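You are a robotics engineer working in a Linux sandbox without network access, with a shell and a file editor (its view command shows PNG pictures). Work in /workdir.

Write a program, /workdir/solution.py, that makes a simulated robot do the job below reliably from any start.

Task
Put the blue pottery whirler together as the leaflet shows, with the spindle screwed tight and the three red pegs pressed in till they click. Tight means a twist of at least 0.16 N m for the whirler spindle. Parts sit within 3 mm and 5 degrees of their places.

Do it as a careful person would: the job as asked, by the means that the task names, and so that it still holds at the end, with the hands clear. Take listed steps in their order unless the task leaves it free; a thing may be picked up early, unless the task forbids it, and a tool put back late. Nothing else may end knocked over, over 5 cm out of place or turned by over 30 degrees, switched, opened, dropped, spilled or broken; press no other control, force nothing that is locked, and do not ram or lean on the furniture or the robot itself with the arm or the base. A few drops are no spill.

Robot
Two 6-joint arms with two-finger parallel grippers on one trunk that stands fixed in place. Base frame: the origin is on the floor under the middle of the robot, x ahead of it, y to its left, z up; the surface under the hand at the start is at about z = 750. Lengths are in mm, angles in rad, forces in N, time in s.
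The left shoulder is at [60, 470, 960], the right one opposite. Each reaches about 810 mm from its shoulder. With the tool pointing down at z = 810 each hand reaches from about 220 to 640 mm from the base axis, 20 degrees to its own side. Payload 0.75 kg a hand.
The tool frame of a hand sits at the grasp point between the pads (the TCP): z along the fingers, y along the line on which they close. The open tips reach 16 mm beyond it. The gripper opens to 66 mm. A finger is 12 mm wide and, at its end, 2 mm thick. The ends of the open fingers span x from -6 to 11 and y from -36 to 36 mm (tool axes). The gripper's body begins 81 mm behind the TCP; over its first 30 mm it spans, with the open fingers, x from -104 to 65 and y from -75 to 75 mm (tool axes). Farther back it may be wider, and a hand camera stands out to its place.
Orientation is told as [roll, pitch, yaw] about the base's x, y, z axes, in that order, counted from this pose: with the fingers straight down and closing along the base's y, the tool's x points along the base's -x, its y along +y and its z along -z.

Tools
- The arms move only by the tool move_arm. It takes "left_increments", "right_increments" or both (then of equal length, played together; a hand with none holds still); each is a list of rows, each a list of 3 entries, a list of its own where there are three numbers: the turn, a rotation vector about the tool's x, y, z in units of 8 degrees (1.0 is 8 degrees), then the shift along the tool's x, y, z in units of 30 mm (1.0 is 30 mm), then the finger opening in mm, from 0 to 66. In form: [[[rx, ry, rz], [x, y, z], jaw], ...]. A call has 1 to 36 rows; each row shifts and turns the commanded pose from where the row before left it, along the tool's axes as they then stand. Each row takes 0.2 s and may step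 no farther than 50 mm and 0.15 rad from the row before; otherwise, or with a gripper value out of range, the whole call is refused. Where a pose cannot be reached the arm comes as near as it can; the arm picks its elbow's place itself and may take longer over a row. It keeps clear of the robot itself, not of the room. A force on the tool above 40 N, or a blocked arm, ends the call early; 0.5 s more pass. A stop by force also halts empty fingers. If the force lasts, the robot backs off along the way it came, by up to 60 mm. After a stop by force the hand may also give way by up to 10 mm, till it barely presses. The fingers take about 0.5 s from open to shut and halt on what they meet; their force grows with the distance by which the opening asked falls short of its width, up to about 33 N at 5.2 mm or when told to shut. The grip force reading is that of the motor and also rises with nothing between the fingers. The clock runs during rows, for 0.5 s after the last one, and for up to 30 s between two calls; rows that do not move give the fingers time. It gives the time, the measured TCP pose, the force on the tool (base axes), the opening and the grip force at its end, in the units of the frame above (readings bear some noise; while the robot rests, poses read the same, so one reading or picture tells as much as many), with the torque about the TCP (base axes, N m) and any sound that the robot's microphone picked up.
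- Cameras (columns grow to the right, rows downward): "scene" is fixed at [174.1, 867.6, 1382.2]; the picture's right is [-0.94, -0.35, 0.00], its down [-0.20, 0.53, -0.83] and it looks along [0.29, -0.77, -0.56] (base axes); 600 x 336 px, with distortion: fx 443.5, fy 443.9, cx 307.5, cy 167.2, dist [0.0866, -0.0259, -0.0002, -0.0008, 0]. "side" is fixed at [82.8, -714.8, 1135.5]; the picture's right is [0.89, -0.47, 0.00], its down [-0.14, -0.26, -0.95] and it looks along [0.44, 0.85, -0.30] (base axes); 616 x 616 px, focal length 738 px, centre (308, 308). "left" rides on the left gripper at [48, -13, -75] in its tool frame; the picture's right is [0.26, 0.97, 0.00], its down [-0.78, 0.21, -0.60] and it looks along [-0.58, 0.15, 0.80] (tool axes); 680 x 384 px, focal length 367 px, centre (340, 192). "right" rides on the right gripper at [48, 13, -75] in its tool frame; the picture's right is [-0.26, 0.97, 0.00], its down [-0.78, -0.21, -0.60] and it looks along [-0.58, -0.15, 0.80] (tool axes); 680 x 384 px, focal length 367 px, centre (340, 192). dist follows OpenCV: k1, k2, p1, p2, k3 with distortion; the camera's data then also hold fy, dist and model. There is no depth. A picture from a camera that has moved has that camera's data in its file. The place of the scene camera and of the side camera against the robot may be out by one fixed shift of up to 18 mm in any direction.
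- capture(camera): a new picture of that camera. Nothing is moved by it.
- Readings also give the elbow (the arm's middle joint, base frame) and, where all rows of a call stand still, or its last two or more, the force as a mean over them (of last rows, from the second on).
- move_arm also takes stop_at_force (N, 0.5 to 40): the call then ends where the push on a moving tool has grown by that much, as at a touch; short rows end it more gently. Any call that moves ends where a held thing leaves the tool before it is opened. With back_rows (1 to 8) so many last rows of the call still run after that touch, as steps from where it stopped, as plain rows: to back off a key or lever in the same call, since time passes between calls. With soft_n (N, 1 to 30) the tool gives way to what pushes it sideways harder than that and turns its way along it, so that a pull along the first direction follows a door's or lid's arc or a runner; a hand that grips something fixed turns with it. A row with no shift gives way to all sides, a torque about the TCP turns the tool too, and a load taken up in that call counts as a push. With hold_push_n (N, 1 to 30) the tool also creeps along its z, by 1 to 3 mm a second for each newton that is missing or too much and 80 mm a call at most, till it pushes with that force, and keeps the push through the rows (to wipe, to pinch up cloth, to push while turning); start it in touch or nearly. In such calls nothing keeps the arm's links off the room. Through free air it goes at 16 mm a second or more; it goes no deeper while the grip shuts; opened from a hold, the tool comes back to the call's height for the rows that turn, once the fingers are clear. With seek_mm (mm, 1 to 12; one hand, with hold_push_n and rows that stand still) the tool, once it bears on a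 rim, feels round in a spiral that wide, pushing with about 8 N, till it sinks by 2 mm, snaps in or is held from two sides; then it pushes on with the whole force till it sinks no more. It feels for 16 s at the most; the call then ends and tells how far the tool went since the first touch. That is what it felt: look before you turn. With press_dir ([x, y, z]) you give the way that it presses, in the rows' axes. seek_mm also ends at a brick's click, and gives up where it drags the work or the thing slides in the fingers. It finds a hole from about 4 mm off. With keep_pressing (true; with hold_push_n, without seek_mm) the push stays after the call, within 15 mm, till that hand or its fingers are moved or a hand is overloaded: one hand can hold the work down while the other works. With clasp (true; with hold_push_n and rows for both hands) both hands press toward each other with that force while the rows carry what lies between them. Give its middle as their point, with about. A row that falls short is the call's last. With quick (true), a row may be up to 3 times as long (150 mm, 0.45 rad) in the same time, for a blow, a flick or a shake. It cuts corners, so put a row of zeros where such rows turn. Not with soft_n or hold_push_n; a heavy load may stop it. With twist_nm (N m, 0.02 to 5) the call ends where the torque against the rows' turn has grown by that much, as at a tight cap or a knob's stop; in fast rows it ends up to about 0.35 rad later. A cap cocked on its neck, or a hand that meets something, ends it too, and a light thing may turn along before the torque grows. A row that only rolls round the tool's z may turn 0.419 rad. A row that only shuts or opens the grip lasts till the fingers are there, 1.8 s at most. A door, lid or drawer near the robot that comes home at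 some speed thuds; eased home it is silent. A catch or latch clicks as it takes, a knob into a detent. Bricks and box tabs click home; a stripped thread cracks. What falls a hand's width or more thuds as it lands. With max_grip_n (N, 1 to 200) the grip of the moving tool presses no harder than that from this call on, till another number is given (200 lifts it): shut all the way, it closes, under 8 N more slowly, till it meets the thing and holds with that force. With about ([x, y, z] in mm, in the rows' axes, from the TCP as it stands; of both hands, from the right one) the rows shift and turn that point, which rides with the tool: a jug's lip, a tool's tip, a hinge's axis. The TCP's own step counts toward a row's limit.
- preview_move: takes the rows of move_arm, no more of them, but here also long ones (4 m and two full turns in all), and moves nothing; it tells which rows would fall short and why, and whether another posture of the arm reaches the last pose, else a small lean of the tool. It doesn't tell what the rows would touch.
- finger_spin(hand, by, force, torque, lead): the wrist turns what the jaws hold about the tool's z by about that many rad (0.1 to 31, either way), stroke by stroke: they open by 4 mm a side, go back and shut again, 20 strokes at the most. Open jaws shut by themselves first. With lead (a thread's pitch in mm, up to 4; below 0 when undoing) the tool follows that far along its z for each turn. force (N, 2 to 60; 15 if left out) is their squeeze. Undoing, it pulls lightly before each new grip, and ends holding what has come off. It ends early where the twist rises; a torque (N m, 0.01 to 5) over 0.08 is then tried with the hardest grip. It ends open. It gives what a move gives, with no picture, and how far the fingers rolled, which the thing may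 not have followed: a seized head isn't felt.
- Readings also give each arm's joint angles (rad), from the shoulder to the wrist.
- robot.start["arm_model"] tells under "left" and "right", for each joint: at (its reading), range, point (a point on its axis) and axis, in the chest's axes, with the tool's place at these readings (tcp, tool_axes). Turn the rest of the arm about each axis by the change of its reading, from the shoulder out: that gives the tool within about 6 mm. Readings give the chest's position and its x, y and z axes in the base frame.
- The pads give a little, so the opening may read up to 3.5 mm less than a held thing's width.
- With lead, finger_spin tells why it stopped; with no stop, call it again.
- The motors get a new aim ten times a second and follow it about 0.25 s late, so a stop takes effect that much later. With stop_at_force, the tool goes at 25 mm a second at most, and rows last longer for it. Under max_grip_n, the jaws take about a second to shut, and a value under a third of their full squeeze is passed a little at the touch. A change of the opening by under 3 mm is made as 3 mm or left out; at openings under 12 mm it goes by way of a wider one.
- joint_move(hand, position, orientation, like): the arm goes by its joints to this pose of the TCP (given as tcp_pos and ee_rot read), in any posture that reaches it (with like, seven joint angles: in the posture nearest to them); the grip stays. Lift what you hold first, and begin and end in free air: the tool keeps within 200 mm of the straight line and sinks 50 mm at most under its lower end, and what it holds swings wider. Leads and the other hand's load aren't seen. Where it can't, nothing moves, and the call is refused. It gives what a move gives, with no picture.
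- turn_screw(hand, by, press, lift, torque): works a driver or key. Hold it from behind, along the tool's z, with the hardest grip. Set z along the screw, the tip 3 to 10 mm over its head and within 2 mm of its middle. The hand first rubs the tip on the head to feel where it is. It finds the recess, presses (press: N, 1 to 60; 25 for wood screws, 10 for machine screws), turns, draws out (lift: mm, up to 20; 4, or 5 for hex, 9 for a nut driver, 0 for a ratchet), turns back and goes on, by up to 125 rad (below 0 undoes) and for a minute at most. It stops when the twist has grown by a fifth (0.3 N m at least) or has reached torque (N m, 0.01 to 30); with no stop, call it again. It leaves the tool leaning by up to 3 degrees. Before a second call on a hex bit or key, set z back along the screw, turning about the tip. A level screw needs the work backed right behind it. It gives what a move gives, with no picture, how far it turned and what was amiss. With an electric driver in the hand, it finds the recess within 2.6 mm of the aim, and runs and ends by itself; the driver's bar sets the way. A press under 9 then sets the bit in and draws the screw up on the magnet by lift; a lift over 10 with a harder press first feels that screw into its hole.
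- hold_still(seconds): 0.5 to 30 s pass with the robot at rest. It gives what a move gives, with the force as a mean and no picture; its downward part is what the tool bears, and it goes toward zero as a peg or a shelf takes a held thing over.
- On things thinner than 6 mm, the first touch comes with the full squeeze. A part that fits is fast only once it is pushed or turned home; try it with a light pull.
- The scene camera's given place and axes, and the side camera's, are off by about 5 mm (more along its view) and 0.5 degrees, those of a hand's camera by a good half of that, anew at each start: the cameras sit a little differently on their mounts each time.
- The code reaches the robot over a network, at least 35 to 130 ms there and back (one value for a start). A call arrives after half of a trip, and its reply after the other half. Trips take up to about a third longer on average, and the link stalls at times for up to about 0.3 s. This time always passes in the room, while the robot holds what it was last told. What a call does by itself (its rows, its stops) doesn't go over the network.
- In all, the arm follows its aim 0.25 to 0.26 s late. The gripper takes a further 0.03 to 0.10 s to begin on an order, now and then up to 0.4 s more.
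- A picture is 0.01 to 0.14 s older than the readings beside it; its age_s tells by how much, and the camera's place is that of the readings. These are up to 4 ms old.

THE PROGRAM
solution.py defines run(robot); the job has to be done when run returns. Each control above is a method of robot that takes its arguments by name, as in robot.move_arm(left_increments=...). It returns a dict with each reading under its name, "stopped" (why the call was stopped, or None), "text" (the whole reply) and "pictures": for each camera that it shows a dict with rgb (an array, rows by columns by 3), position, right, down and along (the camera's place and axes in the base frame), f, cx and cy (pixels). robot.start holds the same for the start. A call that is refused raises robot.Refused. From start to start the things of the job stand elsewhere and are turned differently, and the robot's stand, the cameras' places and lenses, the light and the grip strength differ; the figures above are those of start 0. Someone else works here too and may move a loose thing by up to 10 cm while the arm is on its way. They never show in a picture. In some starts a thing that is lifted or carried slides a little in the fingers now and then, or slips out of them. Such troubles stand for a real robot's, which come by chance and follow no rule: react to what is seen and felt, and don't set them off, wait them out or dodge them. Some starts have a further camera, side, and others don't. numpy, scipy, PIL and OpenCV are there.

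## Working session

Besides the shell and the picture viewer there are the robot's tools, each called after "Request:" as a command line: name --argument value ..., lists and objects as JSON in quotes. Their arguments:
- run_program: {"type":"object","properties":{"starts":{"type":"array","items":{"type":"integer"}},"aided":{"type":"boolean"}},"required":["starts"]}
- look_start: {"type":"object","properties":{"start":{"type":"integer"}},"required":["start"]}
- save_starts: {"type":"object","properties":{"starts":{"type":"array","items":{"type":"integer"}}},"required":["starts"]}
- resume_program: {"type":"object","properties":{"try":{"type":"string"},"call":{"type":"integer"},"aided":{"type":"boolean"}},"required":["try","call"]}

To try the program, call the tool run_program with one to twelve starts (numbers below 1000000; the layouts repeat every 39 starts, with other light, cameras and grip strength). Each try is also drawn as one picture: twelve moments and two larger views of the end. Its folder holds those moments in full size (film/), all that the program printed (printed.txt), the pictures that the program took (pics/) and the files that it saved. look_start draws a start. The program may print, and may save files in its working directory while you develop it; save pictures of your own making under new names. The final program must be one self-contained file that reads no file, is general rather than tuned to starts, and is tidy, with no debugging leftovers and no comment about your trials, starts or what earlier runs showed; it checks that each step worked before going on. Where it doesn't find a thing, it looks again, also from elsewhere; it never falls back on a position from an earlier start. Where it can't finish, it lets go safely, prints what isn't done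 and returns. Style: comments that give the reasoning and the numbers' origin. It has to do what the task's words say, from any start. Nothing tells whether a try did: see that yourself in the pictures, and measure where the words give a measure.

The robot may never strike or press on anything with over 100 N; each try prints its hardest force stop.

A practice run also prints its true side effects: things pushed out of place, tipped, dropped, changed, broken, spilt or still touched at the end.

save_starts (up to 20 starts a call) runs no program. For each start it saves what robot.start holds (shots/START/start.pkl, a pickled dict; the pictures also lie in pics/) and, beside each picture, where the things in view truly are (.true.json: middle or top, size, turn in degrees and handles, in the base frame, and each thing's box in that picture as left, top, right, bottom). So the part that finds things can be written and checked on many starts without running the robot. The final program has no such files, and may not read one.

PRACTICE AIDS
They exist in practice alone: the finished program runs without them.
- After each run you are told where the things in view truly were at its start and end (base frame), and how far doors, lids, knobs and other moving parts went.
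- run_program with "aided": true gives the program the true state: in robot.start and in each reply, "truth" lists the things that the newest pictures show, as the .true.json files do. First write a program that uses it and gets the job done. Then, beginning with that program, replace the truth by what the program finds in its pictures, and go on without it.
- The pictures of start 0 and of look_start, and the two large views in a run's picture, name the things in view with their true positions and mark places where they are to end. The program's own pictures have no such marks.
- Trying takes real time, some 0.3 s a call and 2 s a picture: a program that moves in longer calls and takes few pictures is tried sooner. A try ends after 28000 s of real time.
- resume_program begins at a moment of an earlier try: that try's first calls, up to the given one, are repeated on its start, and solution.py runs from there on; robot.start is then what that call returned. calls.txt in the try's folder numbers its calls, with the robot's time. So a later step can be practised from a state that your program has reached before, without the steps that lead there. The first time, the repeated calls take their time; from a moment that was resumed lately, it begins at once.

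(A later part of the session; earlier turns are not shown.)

```bash
cd /workdir && ls && wc -l src/* && cat build.sh
```

```text
__pycache__
build.sh
dev
pics
runs
shots
solution.py
src
src_v1
src_v2
start0
   132 src/p0_base.py
    80 src/p1_kin.py
   233 src/p2_shapes.py
   263 src/p3_vision.py
   127 src/p4_room.py
   137 src/p5_arm.py
   339 src/p6_eyes.py
   144 src/p7_plan.py
   156 src/p8_hands.py
   488 src/p9_job.py
  2099 total
#!/bin/bash
# build.sh experiment.py -> solution.py with tracing ; build.sh -> final
cd /workdir
if [ -n "$1" ]; then cat src/p?_*.py dev/trace.py $1 > solution.py; else cat src/p?_*.py | grep -v '^ *TRACE(' > solution.py; fi
python3 -m py_compile solution.py
```

```bash
cd /workdir && cat src/p0* src/p1* src/p2*
```

```text
"""Put the pottery whirler together as its leaflet shows.

Order of the leaflet: foot, spindle (screwed in), washer, ball ring, washer,
head, three pegs (pressed in).

The arms are soft and their readings are degrees off, so the program first
calibrates each arm and its camera by looking at the foot from several sides.
Parts are found by fitting the edges of their models to the hand cameras'
pictures: on the table before each grip, in the fingers before each fitting,
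and on the whirler afterwards. Lengths are in mm, angles in rad, forces in N.
A pose is a 4 x 4 matrix in the base frame; most helpers take stacks of them.
"""
import copy
import itertools

import cv2
import numpy as np
from numpy.linalg import inv, norm
from scipy.spatial.transform import Rotation

X, Y, Z = np.eye(3)
DEG = np.pi / 180
TABLE = 750.0  # The task's table height; calibration makes it exact by definition.


class Trouble(Exception):
    """A step did not work out; the caller looks again and retries, or gives up."""


class Lost(Exception):
    """The job cannot be finished."""


class Missing(Trouble):
    """A part is not where it was."""

    def __init__(self, thing):
        super().__init__(f'the {thing.shape.name} is not where it was')
        self.thing = thing


# ------------------------------------------------------------------ geometry

def unit(v):
    return v / np.maximum(norm(v, axis=-1, keepdims=True), 1e-12)


def shift(v):
    v = np.asarray(v, float)
    pose = np.tile(np.eye(4), v.shape[:-1] + (1, 1))
    pose[..., :3, 3] = v
    return pose


def turn(axis, angle=1.0):
    vector = np.asarray(axis, float) * np.asarray(angle, float)[..., None]
    pose = shift(np.zeros(vector.shape))
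    matrices = Rotation.from_rotvec(vector.reshape(-1, 3)).as_matrix()
    pose[..., :3, :3] = matrices.reshape(vector.shape + (3,))
    return pose


def frame(axes, origin):
    """The pose whose axes are nearest to the given (rounded) columns."""
    u, _, vt = np.linalg.svd(axes)
    pose = shift(origin)
    pose[:3, :3] = u @ vt
    return pose


def spot(pose):
    return pose[..., :3, 3]


def carry(pose, points):
    return points @ np.swapaxes(pose[..., :3, :3], -1, -2) + pose[..., None, :3, 3]


def nudge(pose, step):
    """Shift a pose by step[:3] and turn it about its origin by step[3:] (base axes)."""
    moved = turn(step[..., 3:]) @ pose
    moved[..., :3, 3] = spot(pose) + step[..., :3]
    return moved


def between(start, end):
    """The step with which nudge takes start to end."""
    matrices = end[..., :3, :3] @ np.swapaxes(start[..., :3, :3], -1, -2)
    vector = Rotation.from_matrix(matrices.reshape(-1, 3, 3)).as_rotvec()
    return np.concatenate([spot(end) - spot(start), vector.reshape(matrices.shape[:-1])], -1)


def aligned(place, pose):
    """place, turned about its own z to be as like pose as it can be."""
    m = inv(place) @ pose
    return place @ turn(Z, np.arctan2(m[1, 0] - m[0, 1], m[0, 0] + m[1, 1]))


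def lean(pose):
    """The angle between a pose's z and the vertical."""
    return np.arccos(np.clip(pose[..., 2, 2], -1, 1))


def apart(a, b):
    """The level distance between points."""
    return norm((a - b)[..., :2], axis=-1)


def grid(*axes):
    return np.stack(np.meshgrid(*axes, indexing='ij'), -1).reshape(-1, len(axes)).astype(float)


def spread(reach, step):
    """Evenly spaced values from -reach to reach, 0 among them."""
    count = int(reach / step + 1e-6)
    return np.arange(-count, count + 1) * step


def around(count):
    return np.arange(count) * 2 * np.pi / count


def scattered(total, count):
    """Up to count indices, spread by the golden ratio so that no pattern is missed."""
    return np.unique(np.int32(np.arange(count) * 0.618034 % 1 * total))


def circle(radius, height, count):
    angles = around(count)
    return np.c_[radius * np.cos(angles), radius * np.sin(angles), np.full(count, float(height))]


# ---------------------------------------------------------------- kinematics

# Link lengths, the upper arm's built-in bend and the ranges are those of
# robot.start["arm_model"]. The elbow is kept from stretching and the wrist from
# straightening, because near those singular postures the arm does not follow well.
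UPPER_ARM, BEND, FOREARM, HAND = 305.85, 0.196, 300.0, 199.7
LOWEST = np.array([-1.7, -1.6, 0.55, -2.7, 0.28, -2.95])
HIGHEST = np.array([1.7, 1.17, 2.7, 2.7, 2.05, 2.95])
FINGERS_DOWN = turn(Y, np.pi)

# How far an arm may be from its model: joint zeros (the task speaks of 2 to 6
# degrees in all), the camera on its mount (half of 5 mm and 0.5 degrees, with a
# reserve), and the shoulder against the table.
ERROR_SIZES = np.r_[np.array([1.5, 1.5, 1.5, 3, 2, 2.5]) * DEG, [3.0] * 3, [0.3 * DEG] * 3, 1.0, 1.0, 3.0, [0.2 * DEG] * 2, 1e-5]


class Chain:
    """One arm's geometry: as the robot reckons it, and as calibration finds it."""

    def __init__(self, name):
        self.side = s = {'left': -1.0, 'right': 1.0}[name]
        self.shoulder = shift([60, -470 * s, 960])
        # The camera's place on the gripper, as given in the task.
        axes = [[-0.256 * s, 0.9667, 0], [-0.7756, -0.2054 * s, -0.597], [-0.577, -0.1528 * s, 0.8023]]
        self.mount = frame(np.transpose(axes), [48.2, 12.8 * s, -74.7])
        self.error = np.zeros(len(ERROR_SIZES))

    def links(self, q):
        """Elbow, wrist and tool, from the shoulder."""
        upper = turn(Z, self.side * q[..., 0]) @ turn(Y, q[..., 1] + BEND)
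        elbow = upper @ shift(Z * UPPER_ARM) @ turn(Y, q[..., 2] - BEND)
        wrist = elbow @ shift(Z * FOREARM) @ turn(Z, self.side * q[..., 3])
        tool = wrist @ turn(Y, q[..., 4]) @ turn(Z, self.side * q[..., 5]) @ shift(Z * HAND)
        return elbow, wrist, tool

    def angles(self, tool):
        """The inverse of links (elbow up, wrist bent forward), and whether it reaches."""
        wrist = spot(tool) - HAND * tool[..., :3, 2]
        cosine = ((wrist ** 2).sum(-1) - UPPER_ARM ** 2 - FOREARM ** 2) / (2 * UPPER_ARM * FOREARM)
        fold = np.arccos(np.clip(cosine, -1, 1))
        waist = np.arctan2(wrist[..., 1], wrist[..., 0])
        pitch = (np.arctan2(norm(wrist[..., :2], axis=-1), wrist[..., 2])
                 - np.arctan2(FOREARM * np.sin(fold), UPPER_ARM + FOREARM * np.cos(fold)))
        rest = turn(Y, -pitch - fold) @ turn(Z, -waist) @ tool
        return np.stack([self.side * waist, pitch - BEND, fold + BEND,
                         self.side * np.arctan2(rest[..., 1, 2], rest[..., 0, 2]), lean(rest),
                         self.side * np.arctan2(rest[..., 2, 1], -rest[..., 2, 0])], -1)

    def told(self, q):
        """The tool pose that the robot would report at these joint readings."""
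        return self.shoulder @ self.links(q)[2]

    def untold(self, pose):
        return self.angles(inv(self.shoulder) @ pose)

    def base(self, error=None):
        return nudge(self.shoulder, (self.error if error is None else error)[12:])

    def tool(self, q, error=None):
        """Where the tool truly is at these joint readings."""
        error = self.error if error is None else error
        return self.base(error) @ self.links(q + error[:6])[2]

    def lens(self, error=None):
        """The camera in the tool's frame."""
        return nudge(self.mount, (self.error if error is None else error)[6:12])

    def camera(self, q, error=None):
        return self.tool(q, error) @ self.lens(error)

    def solve(self, tool):
        """The joint readings at which the tool truly has this pose."""
        return self.angles(inv(self.base()) @ tool) - self.error[:6]

    def leeway(self, q):
        """How far inside the allowed ranges a posture lies; below 0 it is out."""
        room = np.minimum(q - LOWEST, HIGHEST - q).min(-1)
        return np.where(q[..., 2] + self.error[2] > BEND + 0.2, room, -1.0)


# -------------------------------------------------------------- part models

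class Piece:
    """A convex (radius, height) profile, turned about z or swept along an outline."""

    def __init__(self, profile, outline=None, at=(0, 0), step=3.0):
        self.profile = np.array(profile, float)
        self.at = np.r_[at, 0.0]
        self.round = outline is None
        if self.round:
            count = 72 if self.profile[:, 0].max() > 30 else 32
            # Slightly enlarged, so that the polygon's sides straddle the circle.
            outline = circle(1 + (np.pi / count) ** 2 / 2.5, 0, count)[:, :2]
        outline = np.array(outline, float)
        sides = np.roll(outline, -1, 0) - outline
        self.walls = unit(np.c_[sides[:, 1], -sides[:, 0]])
        self.widths = (self.walls * outline).sum(1)
        runs = np.roll(self.profile, -1, 0) - self.profile
        faces = unit(np.c_[runs[:, 1], -runs[:, 0]])
        real = self.profile[:, 0] + np.roll(self.profile[:, 0], -1) > 0  # The axis is no face.
        self.faces, self.levels = faces[real], (faces * self.profile).sum(1)[real]
        corners = np.array([np.c_[outline * r, np.full(len(outline), z)] for r, z in self.profile])
        normals = unit(np.array([np.c_[self.walls * a, np.full(len(outline), b)] for a, b in faces]))
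        edges = []  # Point, direction, and the normals of the two faces that meet there.
        for i, j in np.ndindex(corners.shape[:2]):
            start = corners[i, j]
            for end, other in ((corners[i, (j + 1) % len(outline)], normals[i - 1, j]),
                               (corners[(i + 1) % len(corners), j], normals[i, j - 1])):
                length = norm(end - start)
                if length > 0.3 and normals[i, j] @ other < 0.99999 and norm((start + end)[:2]) > 0.2:
                    count = max(1, int(length / step + 0.43))
                    edges += [(self.at + start + (end - start) * (k + 0.5) / count,
                               (end - start) / length, normals[i, j], other) for k in range(count)]
        self.edges = np.array(edges)
        # Convex bits that together make up the piece: one for each side, if it has a bore.
        sectors = np.concatenate([corners, np.roll(corners, 1, 1)]).swapaxes(0, 1) + self.at
        self.bits = sectors if self.profile[:, 0].min() > 0 else sectors.reshape(1, -1, 3)

    def distance(self, points):
        """At most the distance to the surface; below 0 inside."""
        points = points - self.at
        if self.round:
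            radius = np.hypot(points[..., 0], points[..., 1])
        else:
            radius = (points[..., :2] @ self.walls.T - self.widths).max(-1) + 1
        return (np.stack([radius, points[..., 2]], -1) @ self.faces.T - self.levels).max(-1)


def rod(*profile, **options):
    """A piece without a bore, from the outer points of its profile."""
    return Piece([(0, profile[0][1]), *profile, (0, profile[-1][1])], **options)


def block(half_x, half_y, bottom, top, angle=0.0, **options):
    corners = np.array([[1, -1], [1, 1], [-1, 1], [-1, -1]]) * [half_x, half_y]
    return rod((1, bottom), (1, top), outline=corners @ turn(Z, angle)[:2, :2].T, **options)


def drawn_circle(radius, height, at=(0, 0)):
    """Edges for a circle that shows on a top face, such as the dark of a hole."""
    count = int(np.clip(3 * radius, 12, 48))
    points, up = circle(radius, height, count), np.tile(Z, (count, 1))
    return np.stack([points + np.r_[at, 0], unit(np.cross(up, points)), up, -up], 1)


PROBES = np.geomspace(1, 70, 10)[:, None]  # Where along a line of sight a part may hide its own edge.


class Shape:
    """A part's model: its edges for the cameras, its body for keeping clear.

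    marks are points on it that show its colour. rests lists how it can lie on
    a flat top (the pose over the touched point, for heading 0); headings is how
    many different headings the search tries.
    """

    def __init__(self, name, pieces, colour=None, marks=(), drawn=(), rests=(np.eye(4),), headings=(0.0,)):
        self.name, self.pieces, self.colour = name, pieces, colour
        self.marks, self.rests, self.headings = np.array(marks, float), np.array(rests), np.array(headings)
        edges = list(drawn)
        for piece in pieces:
            bare = np.ones(len(piece.edges), bool)
            for other in pieces:
                if other is not piece:
                    bare &= other.distance(piece.edges[:, 0]) > 0.05
            edges.append(piece.edges[bare])
        self.edges = np.vstack(edges)
        # Creases of under 60 degrees are too faint to count on, except as outlines.
        self.sharp = (self.edges[:, 2] * self.edges[:, 3]).sum(1) < 0.52
        self.planes = (self.edges[:, 2:] * self.edges[:, :1]).sum(2)
        self.low, self.high = self.edges[:, 0].min(0), self.edges[:, 0].max(0)
        self.middle = (self.low + self.high) / 2
        self.radius = norm(self.edges[:, 0] - self.middle, axis=1).max()
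        self.skin = self.edges[scattered(len(self.edges), 120), 0]
        self.bits = [bit for piece in pieces for bit in piece.bits]

    def distance(self, points):
        return np.min([piece.distance(points) for piece in self.pieces], 0)

    def poses(self, headings):
        return (turn(Z, headings)[:, None] @ self.rests).reshape(-1, 4, 4)

    def seen(self, pose, eye, most=None):
        """Points and directions (own frame) of the edges that show from eye."""
        points, along = self.edges[:, 0], self.edges[:, 1]
        eye = carry(inv(pose), eye[None])[0]
        a, b = (self.edges[:, 2:] @ eye > self.planes).T
        shows = np.flatnonzero((a != b) | (a & self.sharp))
        if most:
            shows = shows[scattered(len(shows), most)]
        probes = points[shows, None] + unit(eye - points[shows])[:, None] * PROBES
        shows = shows[(self.distance(probes) > -0.15).all(1)]
        return points[shows], along[shows]


def lying(height, rise=0.0):
    """A pin-like part on its side, its top end toward +x and raised by the angle rise."""
    return shift(Z * height) @ turn(Y, np.pi / 2 - rise)


# The parts' dimensions were measured in close pictures of them. Foot, head, rings
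# and board have their origin in the middle of their underside; spindle and peg
# have it half way along, with z toward the end that is up in the whirler.
FOOT_TOP, FOOT_BOSS = 42.0, 24.0
SPINDLE_TIP, HEX_BOTTOM, HEX_TOP, SPINDLE_TOP = -37.0, -28.0, -12.0, 37.0
PEG_TIP, PEG_SHOULDER, PEG_TOP = -21.0, -10.2, 21.0
HEAD_TOP, HUB = 40.0, 21.0
BOSSES = circle(56, HEAD_TOP, 3)
BOARD_TOP, POST_TOP = 18.0, 26.0
POSTS = np.array([[x, -30, POST_TOP] for x in (-90, -15, 60)], float)

FOOT = Shape(
    'foot',
    [rod((68, 0), (68, 13.3), (61, 19.7), (50, 23.6), (36, 26.4), (24, 28.3)),
     Piece([(6.7, 27), (FOOT_BOSS, 27), (FOOT_BOSS, 39.5), (21.8, FOOT_TOP), (6.7, FOOT_TOP)])],
    'blue', np.r_[circle(58, 21, 10), circle(36, 27, 6)], [drawn_circle(5.24, 39.5)])
# The spindle lies on its hexagon. Its shaft rests on the same top (8 degrees
# down), or on the board's edge (12 degrees up), where it may have rolled onto a corner.
SPINDLE = Shape(
    'spindle',
    [rod((1, HEX_BOTTOM), (1, HEX_TOP), outline=carry(turn(Z, np.pi / 6), circle(17.32, 0, 6))[:, :2]),
     rod((8, HEX_TOP - 0.5), (8, 35.5), (6.5, SPINDLE_TOP)),
     rod((4.6, SPINDLE_TIP), (4.6, HEX_BOTTOM + 0.5))],
    'grey', np.outer([0, -22, -16, -8, 8, 16, 24, 32], Z),
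    rests=[lying(13.3, -8 * DEG), lying(21, 12 * DEG), lying(22.5, 12 * DEG) @ turn(Z, 30 * DEG)], headings=around(36))
PEG = Shape(
    'peg',
    [rod((8, PEG_SHOULDER), (8, 18.3), (5.3, PEG_TOP)), rod((3, PEG_TIP), (4, -20), (4, PEG_SHOULDER + 0.5))],
    'red', np.outer([3, -7, -2, 8, 13, 18], Z), rests=[lying(8)], headings=around(24))
WASHER = Shape(
    'washer', [Piece([(8.5, 1), (9.5, 0), (18.4, 0), (19, 0.6), (19, 6.4), (18.4, 7), (9.5, 7), (8.5, 6)])],
    'grey', circle(16, 7, 10))
# The ball ring's cage is 5.3 thick; its balls stand out to 8.
BALL_RING = Shape(
    'ball ring', [Piece([(8.5, 1.35), (18.4, 1.35), (19, 1.95), (19, 6.05), (18.4, 6.65), (8.5, 6.65)])],
    'warm', circle(17.5, 6.65, 10))
THICKNESS = {WASHER: 7.0, BALL_RING: 8.0}
# The head's round pieces are searched for first, because they need no heading.
RIM = Shape('rim', [Piece([(66, 26), (80, 26), (80, HEAD_TOP), (66, HEAD_TOP)]), rod((HUB, 0), (HUB, HEAD_TOP))],
            'grey', np.r_[[HEAD_TOP * Z], circle(14, HEAD_TOP, 3), circle(70, HEAD_TOP, 12)])
HEAD = Shape(
    'head',
    RIM.pieces
    + [block(23.5, 3.65, 30, HEAD_TOP, angle, at=middle[:2], step=5)
       for angle, middle in zip(around(3), -circle(43, 0, 3))]
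    + [block(14, 3.65, 30, HEAD_TOP, angle, at=middle[:2], step=5)
       for angle, middle in zip(around(3), circle(33.5, 0, 3))]
    + [Piece([(4.8, 26), (11, 26), (11, HEAD_TOP), (4.8, HEAD_TOP)], at=boss[:2]) for boss in BOSSES],
    'grey', RIM.marks, headings=around(90)[:30])
BOARD = Shape(
    'board', [block(125, 60, 0, BOARD_TOP, step=8)]
    + [rod((14, BOARD_TOP), (14, POST_TOP), (6, POST_TOP + 5), at=post[:2], step=30) for post in POSTS],
    drawn=[drawn_circle(r, BOARD_TOP, (x, 30)) for x, r in ((-90, 4.6), (-30, 4.6), (30, 4.6), (95, 5.3))],
    headings=around(120))
# The leaflet is 420 wide and 306 tall, and leans back by 30 degrees from its lower edge.
LEANING = shift(5 * Z) @ turn(Y, 30 * DEG)
SHEET = Shape('sheet', [block(1, 210, 0, 306, step=14)], 'grey', grid([-1], spread(200, 50), [12, 150]),
              rests=[LEANING], headings=spread(21, 3) * DEG)
LEAFLET = Shape('leaflet', [block(70, 210, 0, 306, at=(69, 0), step=14)])  # With the stand behind it.

# A finger as its outline in the hand's camera gives it: corners as x, distance out
# from the jaw's face, z. It is a wedge whose middle lies 2.6 off the tool's axis,
# with a round lump at its root.
PAD_X, FINGERTIP, OPEN = 2.6, 16.0, 66.0
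WEDGE = np.array([[PAD_X + side * x, out, z] for side in (-1, 1) for x, out, z in
                  ((5.1, 0, FINGERTIP), (5.1, 2.8, FINGERTIP), (28.5, 6.8, -62), (22, 34.3, -62))])
LUMP = np.array([[x, out, z] for out in (8, 34) for x, z in ((0, -48), (24, -45), (32, -53), (34, -66), (0, -66))])


def both_fingers(points, width):
    return np.array([(points + Y * width / 2) * [1, side, 1] for side in (-1, 1)])


class Group:
    """Things that stand together, as one model to fit; its frame is that of the first."""

    colour = None

    def __init__(self, things):
        self.members = [(thing.shape, inv(things[0].pose) @ thing.pose) for thing in things]

    def seen(self, pose, eye, most=None):
        edges, inner_eye = [], carry(inv(pose), eye[None])
        for shape, place in self.members:
            points, along = shape.seen(pose @ place, eye)
            edges.append((carry(place, points), along @ place[:3, :3].T))
        points, along = (np.concatenate(column) for column in zip(*edges))
        probes = points[:, None] + unit(inner_eye - points)[:, None] * PROBES
        shows = np.all([shape.distance(carry(inv(place), probes)) > -0.5 for shape, place in self.members], (0, 2))
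        return points[shows], along[shows]


class OpenFingers:
    """The open fingers as a model to fit: they show how the camera sits on its hand."""

    colour = None

    @staticmethod
    def seen(pose, eye, most=None):
        eye = carry(inv(pose), eye[None])
        points, along = [], []
        for corners in both_fingers(WEDGE, OPEN):
            rays = corners - eye
            outline = corners[cv2.convexHull(np.float32(rays[:, :2] / rays[:, 2:]), returnPoints=False)[:, 0]]
            for start, end in zip(outline, np.roll(outline, -1, 0)):
                points += list(np.linspace(start, end, 2 + int(norm(end - start) ** 0.7 * 2.5))[1:-1])
                along += [unit(end - start)] * (len(points) - len(along))
        near_tip = np.flatnonzero(np.array(points)[:, 2] > -30)
        if most:
            near_tip = near_tip[scattered(len(near_tip), most)]
        return np.array(points)[near_tip], np.array(along)[near_tip]
```

```bash
cd /workdir && cat src/p3* src/p4*
```

```text
# -------------------------------------------------------------------- vision

GLARE = 248  # Pixels this bright have lost their colour.


class View:
    """A hand camera's picture, and where that camera stood."""

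    def __init__(self, picture, arm):
        self.arm, self.width, self.load = arm, arm.width, copy.copy(arm.load)
        told = frame(np.c_[picture['right'], picture['down'], picture['along']], picture['position'])
        self.q = arm.untold(told @ inv(arm.mount))
        self.rgb = picture['rgb']
        self.focal, self.centre = picture['f'], np.array([picture['cx'], picture['cy']]) - 0.5
        self.size = np.array(self.rgb.shape[1::-1])
        self.place()

    def place(self):
        """Take up the arm's present calibration, and blank out the fingers."""
        self.camera, self.tool = self.arm.camera(self.q), self.arm.tool(self.q)
        self.eye = spot(self.camera)
        self.free, self.maps = self.between_fingers(self.arm, self.width), {}

    def between_fingers(self, arm, width=OPEN, load=None):
        """The pixels that an arm's fingers, and what they hold, leave free in its camera."""
        mask, tool = np.ones(self.rgb.shape[:2], np.uint8), self.camera @ inv(arm.lens())
        for corners in (*both_fingers(WEDGE, width), *both_fingers(LUMP, width)):
            self.blank(mask, carry(tool, corners))
        for bit in load.shape.bits if load else []:
            self.blank(mask, carry(tool @ load.pose, bit))
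        return mask

    def blank(self, mask, points):
        points = points[(points - self.eye) @ self.camera[:3, 2] > 5]
        if len(points):
            outline = cv2.convexHull(np.int32(np.clip(self.project(points), -5000, 5000)))
            cv2.fillConvexPoly(mask, outline, 0)
            cv2.polylines(mask, [outline], True, 0, 7)

    def beside(self, things):
        """The free pixels that neither the load nor any of these things covers."""
        mask = self.between_fingers(self.arm, self.width, self.load)
        for thing in things:
            for bit in thing.shape.bits:
                self.blank(mask, carry(thing.pose, bit))
        return mask

    def past(self, things):
        """This view, for what lies behind the load and these things."""
        view = copy.copy(self)
        view.free, view.maps = self.beside(things), {}
        return view

    def pixels(self, local):
        return local[..., :2] / np.maximum(local[..., 2:], 1) * self.focal + self.centre

    def project(self, points):
        return self.pixels((points - self.eye) @ self.camera[:3, :3])

    def look_up(self, image, pixels, outside=0):
        u, v = np.moveaxis(np.clip(pixels + 0.5, 2, self.size - 3).astype(int), -1, 0)
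        return np.where((u > 2) & (v > 2) & (u < self.size[0] - 3) & (v < self.size[1] - 3), image[v, u], outside)

    def shows(self, points):
        return self.look_up(self.free, self.project(points)) > 0

    def tints(self):
        """Per pixel, log(red / blue) and log(red / green): these ignore brightness."""
        red, green, blue = np.log(cv2.blur(self.rgb, (3, 3)).astype(np.float32) + 8).transpose(2, 0, 1)
        return red - blue, red - green

    def wood(self):
        """Tints from the middle of the work area, most of which is bare table."""
        points = grid(np.arange(280, 620, 8), np.arange(-220, 340, 8), [TABLE])
        pixels = self.project(points[self.shows(points)])
        pixels = pixels[self.look_up(self.rgb[..., 0], pixels) < GLARE]
        return np.array([self.look_up(tint, pixels) for tint in self.tints()])

    def colour(self, name):
        """How well each pixel has a colour (0 to 1), judged against the table's wood."""
        if name not in self.maps:
            warmth, redness = (tint - wood for tint, wood in zip(self.tints(), self.arm.wood))
            margin = {'blue': -0.6 - warmth, 'red': redness - 0.4,
                      'grey': np.minimum(-0.15 - warmth, warmth + 1.0),
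                      'warm': np.minimum(warmth + 0.15, 0.4 - redness)}[name]  # Wood and brass.
            fits = np.clip(0.5 + margin * 6, 0, 1)
            if name in ('grey', 'warm'):  # In glare, wood and metal look alike.
                fits[self.rgb[..., :2].min(2) >= GLARE] = 0.55
            self.maps[name] = np.where(self.free, fits, 0.3).astype(np.float32)
        return self.maps[name]

    def stark(self):
        """The picture with departures from the wood's colour stressed, and shadows on it subdued."""
        if 'stark' not in self.maps:
            warmth, redness = self.arm.wood
            wood = unit(np.exp([0, -redness, -warmth]))
            self.maps['stark'] = self.rgb @ np.float32(2 * np.eye(3) - 1.3 * np.outer(wood, wood))
        return self.maps['stark']

    def edge_maps(self, slack):
        """For eight directions, how clear an edge runs that way within slack pixels."""
        if 0 not in self.maps:
            smooth = cv2.GaussianBlur(self.stark(), (0, 0), 0.8)
            dx, dy = cv2.Sobel(smooth, -1, 1, 0, scale=1 / 8), cv2.Sobel(smooth, -1, 0, 1, scale=1 / 8)
            xx, xy, yy = (dx * dx).sum(2), (dx * dy).sum(2), (dy * dy).sum(2)
            across = [s * s * xx - 2 * s * c * xy + c * c * yy for c, s, _ in np.float32(circle(1, 0, 16)[:8])]
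            # Wood grain and noise stay under 3 grey levels a pixel; 15 is a sure edge.
            strength = np.clip((np.sqrt(xx + yy) - 3) / 12, 0, 1) * self.free
            self.maps[0] = np.uint8([255 * strength * np.clip(a / (xx + yy + 1), 0, 1) ** 4 for a in across])
        if slack not in self.maps:
            wide, narrow = (cv2.getStructuringElement(cv2.MORPH_ELLIPSE, (2 * r + 1,) * 2) for r in (slack, slack // 2))
            maps = np.array([cv2.dilate(m, wide) // 2 + cv2.dilate(m, narrow) // 2 for m in self.maps[0]])
            maps[:, self.free == 0] = maps[:, [0, -1]] = maps[:, :, [0, -1]] = 70  # Unseen: neither for nor against.
            self.maps[slack] = maps
        return self.maps[slack]

    def rate(self, shape, poses, offsets, slack):
        """Scores (0 to 1) for each pose at each offset; edges may be slack mm off."""
        middle = offsets.mean(0)
        pixels = self.focal * slack / norm(spot(poses[0]) + middle - self.eye)
        maps = self.edge_maps(int(np.clip(round(pixels), 1, 12)))
        axes = self.camera[:3, :3]
        moves = np.float32(offsets @ axes)[:, None]

        def indices(points):
            local = np.float32((points - self.eye) @ axes) + moves
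            scale = self.focal / np.maximum(local[..., 2], 1)
            return [np.clip(local[..., k] * scale + np.float32(self.centre[k] + 0.5), 0, self.size[k] - 1).astype(int)
                    for k in (1, 0)]

        scores = []
        for pose in poses:
            points, along = shape.seen(pose, self.eye - middle, 90)
            points, along = carry(pose, points), along @ pose[:3, :3].T
            du, dv = (self.project(points + middle + along) - self.project(points + middle)).T
            ways = np.round(np.arctan2(dv, du) * 8 / np.pi).astype(int) % 8
            score = maps[(ways, *indices(points))].mean(1) / 255
            if shape.colour:
                score = 0.7 * score + 0.3 * self.colour(shape.colour)[tuple(indices(carry(pose, shape.marks)))].mean(1)
            scores.append(score)
        return np.array(scores)

    def edges(self, points, along, reach):
        """Look reach pixels to both sides of model edges for the picture's edge.

        Gives the normals in the picture, how far along them the edge lies, its
        contrast, and whether the place can be seen at all.
        """
        pixels = self.project(points)
        tangents = unit(self.project(points + 0.2 * along) - pixels)
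        normals = np.c_[-tangents[:, 1], tangents[:, 0]]
        steps = spread(reach + 1.5, 0.5)
        where = (pixels[:, None, None] + steps[:, None, None] * normals[:, None, None]
                 + spread(1.5, 1.5)[:, None] * tangents[:, None, None])
        samples = cv2.remap(self.stark(), np.float32(where.reshape(len(points), -1, 2)), None, cv2.INTER_LINEAR,
                            borderMode=cv2.BORDER_REPLICATE)
        profile = samples.reshape(where.shape[:3] + (3,)).mean(2)
        slope = norm(profile[:, 4:] - profile[:, :-4], axis=2)
        before, here, after, steps = slope[:, :-2], slope[:, 1:-1], slope[:, 2:], steps[3:-3]
        peaks = here * (here >= before) * (here > after)
        best = np.arange(len(points)), (peaks * np.exp(-0.8 * (steps / reach) ** 2)).argmax(1)
        bend = np.minimum(before[best] - 2 * here[best] + after[best], -1e-6)
        offsets = steps[best[1]] + np.clip(0.25 * (before[best] - after[best]) / bend, -0.5, 0.5)
        clear = self.look_up(self.free, pixels) * self.look_up(self.free, pixels + offsets[:, None] * normals)
        return normals, offsets, peaks[best] * clear, clear > 0


def doubt(sizes, axes=np.eye(4)):
    """The information matrix of a pose known to these sizes (mm, degrees) along axes."""
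    rotation = np.kron(np.eye(2), axes[:3, :3])
    return rotation @ np.diag((np.array(sizes, float) * ([1] * 3 + [DEG] * 3)) ** -2.0) @ rotation.T


class Fit:
    """A model drawn onto the edges in some views, starting from a guess.

    match is the share of its visible edges that the pictures confirm, visible the
    share that is in view, and knowledge the information that the edges gave.
    """

    def __init__(self, shape, guess, views, prior, slack=3.0):
        self.shape, self.pose = shape, guess
        widest = np.clip(slack * views[-1].focal / norm(spot(guess) - views[-1].eye), 3, 14)
        for reach in np.r_[np.geomspace(widest, 2, 5), 1.5]:
            rows, offsets, contrast, clear = (np.concatenate(column) for column in
                                              zip(*[self.compare(view, reach) for view in views]))
            step, drift = np.zeros(6), between(guess, self.pose)
            for _ in range(6):
                # Faint edges count less, and far ones are likely something else's.
                weights = np.clip((contrast - 7) / 14, 0, 1) / (1 + ((offsets - rows @ step) * 4 / reach) ** 2)
                self.knowledge = rows.T @ (rows * weights[:, None])
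                step = np.linalg.solve(self.knowledge + prior, rows.T @ (weights * offsets) - prior @ drift)
            self.pose = nudge(self.pose, step)
        self.visible = clear.mean()
        self.match = ((contrast > 10) & (np.abs(offsets - rows @ step) < 1)).sum() / (clear.sum() + 3)
        self.tint = 1.0
        if shape.colour:
            marks = carry(self.pose, shape.marks)
            tints = [view.look_up(view.colour(shape.colour), view.project(marks))[view.shows(marks)] for view in views]
            self.tint = (np.concatenate(tints).sum() + 0.25) / (sum(map(len, tints)) + 0.5)

    def compare(self, view, reach):
        points, along = self.shape.seen(self.pose, view.eye)
        points = carry(self.pose, points)
        normals, offsets, contrast, clear = view.edges(points, along @ self.pose[:3, :3].T, reach)
        # How each point's picture moves along its normal as the model shifts and turns.
        local = (points - view.eye) @ view.camera[:3, :3]
        inward = -(normals * local[:, :2]).sum(1) / local[:, 2]
        pull = np.c_[normals, inward] * view.focal / local[:, 2:] @ view.camera[:3, :3].T
        return np.c_[pull, np.cross(points - spot(self.pose), pull)], offsets, contrast, clear


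def best_poses(views, shape, poses, offsets, slack, count=3):
    """The best-rated poses that lie clearly apart, as (score, pose)."""
    scores = np.mean([view.rate(shape, poses, offsets, slack) for view in views], 0)
    found = []
    for _ in range(min(count, len(offsets))):
        which, where = np.unravel_index(scores.argmax(), scores.shape)
        found.append((scores[which, where], shift(offsets[where]) @ poses[which]))
        scores[np.ix_(norm(poses[:, :3, :3] - poses[which, :3, :3], axis=(1, 2)) < 0.6,
                      norm(offsets - offsets[where], axis=1) < 4 * slack)] = 0
    return found


def showing_best(views, masks, points, count):
    """The views that show these points best: most of them, and from near."""
    worth = np.array([view.look_up(mask, view.project(points)).mean() ** 2 / norm(view.eye - points.mean(0))
                      for view, mask in zip(views, masks)])
    return [views[k] for k in np.argsort(-worth)[:count] if worth[k] > 0.25 * worth.max()]


def scan(views, masks, shape, places, step):
    """Guesses (score, pose) for a part that rests on any of these places, from the pixels in masks."""
    poses = shape.poses(shape.headings)
    middles = places + carry(poses[0], shape.middle[None])
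    # The part's colour must show there from most sides; that spares most of the search.
    shown, votes = np.zeros((2, len(views), len(places)))
    for k, (view, mask) in enumerate(zip(views, masks)):
        shown[k] = view.look_up(mask, view.project(middles)) * (norm(middles - view.eye, axis=1) < 560)
        there = shown[k] > 0
        if len(poses) > 1:
            tint, marks = cv2.dilate(view.colour(shape.colour), np.ones((5, 5))), middles[there, None]
        else:
            tint, marks = view.colour(shape.colour), places[there, None] + shape.marks[::2]
        votes[k, there] = view.look_up(tint, view.project(marks), 0.4).mean(1)
    keep = votes.sum(0) > 0.57 * shown.sum(0) + 0.02
    if len(poses) > 1:  # So must edges, close by.
        busy = [view.look_up(cv2.blur(view.edge_maps(0).max(0), (25, 25)), view.project(middles)) for view in views]
        keep &= ((np.array(busy) - 25.0) * shown).sum(0) > 0
    places, shown = places[keep], shown[:, keep]
    # Wood shows round a real part, but not round things on the floor.
    round_about = places[:, None] + circle(min(shape.radius, 85) + 8, 0, 8)
    wood = [view.look_up(view.colour('warm'), view.project(round_about), 0.3).mean(1) for view in views]
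    keep = ((np.array(wood) - 0.42) * shown).sum(0) > 0
    # Which edges show depends on the direction of sight, so the search goes by tiles.
    places, found = places[keep], []
    tiles = np.unique(places // [70, 70, 5], axis=0, return_inverse=True)[1].ravel()
    for tile in np.unique(tiles):
        own = places[tiles == tile]
        best = showing_best(views, masks, np.resize(own, shape.skin.shape) + carry(poses[0], shape.skin), 2)
        found += best_poses(best, shape, poses, own, 0.7 * step, 2) if best else []
    return sorted(found, key=lambda guess: -guess[0])

# ------------------------------------------------------------- keeping clear

class Thing:
    """A part and where it is believed to be."""

    def __init__(self, shape, pose):
        self.shape, self.pose = shape, pose

    @property
    def middle(self):
        return carry(self.pose, self.shape.middle[None])[0]

    def distance(self, points):
        """Exact enough within 25 mm; farther off, the distance to a ball or box round it."""
        distance = norm(points - self.middle, axis=-1) - self.shape.radius
        near = distance < 100
        if near.any():
            local = carry(inv(self.pose), points[near])
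            boxed = np.maximum(self.shape.low - local, local - self.shape.high).max(-1)
            boxed[boxed < 25] = self.shape.distance(local[boxed < 25])
            distance[near] = boxed
        return distance


def finger_points():
    """Points all over a finger's wedge, closest together at its tip."""
    tips, roots = WEDGE[[0, 1, 4, 5]], WEDGE[[2, 3, 6, 7]]
    rings = tips + (roots - tips) * (np.array([0, 4, 8, 13, 19, 26, 34, 44, 55, 66, 78]) / 78)[:, None, None]
    return np.concatenate([rings, (rings[:, :2] + rings[:, 2:]) / 2], 1).reshape(-1, 3)


FINGER = np.r_[finger_points(), LUMP]
# The gripper's body in the tool's frame, measured with the other hand's camera:
# the fingers' rail, the camera, the large box opposite it, and the wrist.
BOX = grid([-116, -88, -62], [-24, 0, 24], [-98, -120, -142])
BODY = np.r_[grid([-29, 0, 29], spread(74, 18.5), [-77]), grid([-29, 29], spread(74, 37), [-104]),
             grid([44, 65], [-32, 0, 32], [-74, -96]), BOX, circle(32, -135, 6), circle(32, -170, 6)]
BODY_MARGIN = 7.0  # Covers the gaps between the body's points.
MARGIN = 22.0      # The room kept on the way: a fast arm cuts corners and trails by a centimetre.


def off_line(points, start, end):
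    """Distances of points from stretches (one stretch for each set of points)."""
    run, points = (end - start)[:, None], points - start[:, None]
    share = np.clip((points * run).sum(-1) / (run * run).sum(-1), 0, 1)
    return norm(points - share[..., None] * run, axis=-1)


class Room:
    """What stands on the table, and how a hand gets past it."""

    def __init__(self, things=(), unknown=0.0):
        self.things, self.chance = list(things), np.random.default_rng(1)
        self.unknown = unknown  # Things not yet found, or moved since, may lie this high anywhere.
        self.wall = 540.0       # Till the leaflet is found, it may rise anywhere beyond this x.

    def of(self, shape):
        return [thing for thing in self.things if thing.shape is shape]

    def distance(self, points, table=True):
        x, _, z = np.moveaxis(points, -1, 0)
        # The robot's own platform ends at x = 165 and is 100 higher than the table.
        distance = np.maximum(x - 170, z - TABLE - 105)
        if table:
            # Fingers may come 2 closer to the table than to things: a touch there does no harm.
            # The layer in which unknown things may lie is not forbidden, but counts as tight.
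            height = z - TABLE + 2
            distance = np.minimum(distance, np.maximum(height - self.unknown, height * MARGIN / (MARGIN + self.unknown)))
        if self.wall and not self.of(LEAFLET):
            distance = np.minimum(distance, (self.wall - x) * np.cos(30 * DEG) + (z - TABLE) * np.sin(30 * DEG))
        for thing in self.things:
            distance = np.minimum(distance, thing.distance(points))
        return distance

    def clearance(self, arm, q, jaw, load=None):
        """For each posture, the least room round arm, fingers and load."""
        elbow, wrist, tool = (arm.base() @ link for link in arm.links(q + arm.error[:6]))
        forearm = spot(wrist)[:, None] + (spot(elbow) - spot(wrist))[:, None] * np.array([[0], [0.2], [0.4]])
        fingers = both_fingers(FINGER, np.reshape(jaw, (-1, 1, 1)))
        points = [np.concatenate([carry(tool, finger) for finger in fingers], 1), carry(tool, BODY), forearm]
        margins = [0, BODY_MARGIN, 50]
        if load:
            points, margins = points + [carry(tool @ load.pose, load.shape.skin)], margins + [0]
        margins = np.repeat(margins, [len(part[0]) for part in points])
        room = (self.distance(np.concatenate(points, 1)) - margins).min(1)
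        # The gripper must also stay off its own forearm, upper arm and shoulder.
        shoulder = np.tile(spot(arm.shoulder), (len(q), 1))
        folded = ((off_line(carry(tool, BOX), spot(elbow), spot(wrist)).min(1) < 42)
                  | (off_line(points[1], shoulder, spot(elbow)).min(1) < 70)
                  | (off_line(points[1], shoulder, shoulder - 110 * Z).min(1) < 95))
        return np.where(folded | (arm.leeway(q) < -0.05), -1, room)

    def ways(self, arm, goal):
        """Ways to try: straight in the joints, arching up from the shoulder, or backing into the open first."""
        yield [goal]
        for rise, fold in grid([0.12, 0.25, 0.4], [1, 0]):
            high = np.clip(np.array([arm.q, goal]) + [0, -rise, fold * rise, 0, 0, 0], LOWEST, HIGHEST)
            yield from ([high.mean(0), goal], [high[0], goal], [high[1], goal], [*high, goal])
        exits = []
        for end in (arm.q, goal):
            near = np.clip(end + self.chance.normal(size=(120, 6)) * 55 / LEVERS, LOWEST, HIGHEST)
            room = [np.minimum(self.clearance(arm, end + share * (near - end), arm.width, arm.load), 70 * share)
                    for share in (0.25, 0.5, 1)]
            exits.append(near[np.argsort(-np.sum(room, 0))[:3]])
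        for first, last in itertools.product(*exits):
            middle = (first + last) / 2
            yield from ([first, last, goal], [first, np.r_[middle[0], PARKED[1:3], middle[3:]], last, goal],
                        [first, np.r_[first[0], PARKED[1:]], np.r_[last[0], PARKED[1:]], last, goal])

    def route(self, arm, goal):
        """Postures that lead the arm to goal, or None. Near a tight end, the way may be as tight."""
        ends = np.minimum(self.clearance(arm, np.array([arm.q, goal]), arm.width, arm.load) - 2.5, MARGIN)
        for way in self.ways(arm, goal):
            steps = np.concatenate([np.linspace(a, b, 3 + int(np.abs((b - a) * LEVERS).sum() / 25))
                                    for a, b in zip([arm.q] + way, way)])
            from_ends = np.abs((steps[:, None] - [arm.q, goal]) * LEVERS).max(2)
            needed = np.minimum(MARGIN, (ends + 0.15 * from_ends).min(1))
            if all((self.clearance(arm, steps[part], arm.width, arm.load) >= needed[part]).all()
                   for part in (slice(2, None, 4), slice(None))):
                return way
        return None


LEVERS = np.array([500, 500, 380, 180, 200, 100])  # Roughly how far the gripper goes per rad of each joint.
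PARKED = np.array([0.0, -0.5, 2.0, 0.0, 1.6, 0.0])  # Hand high in front of its own shoulder.
```

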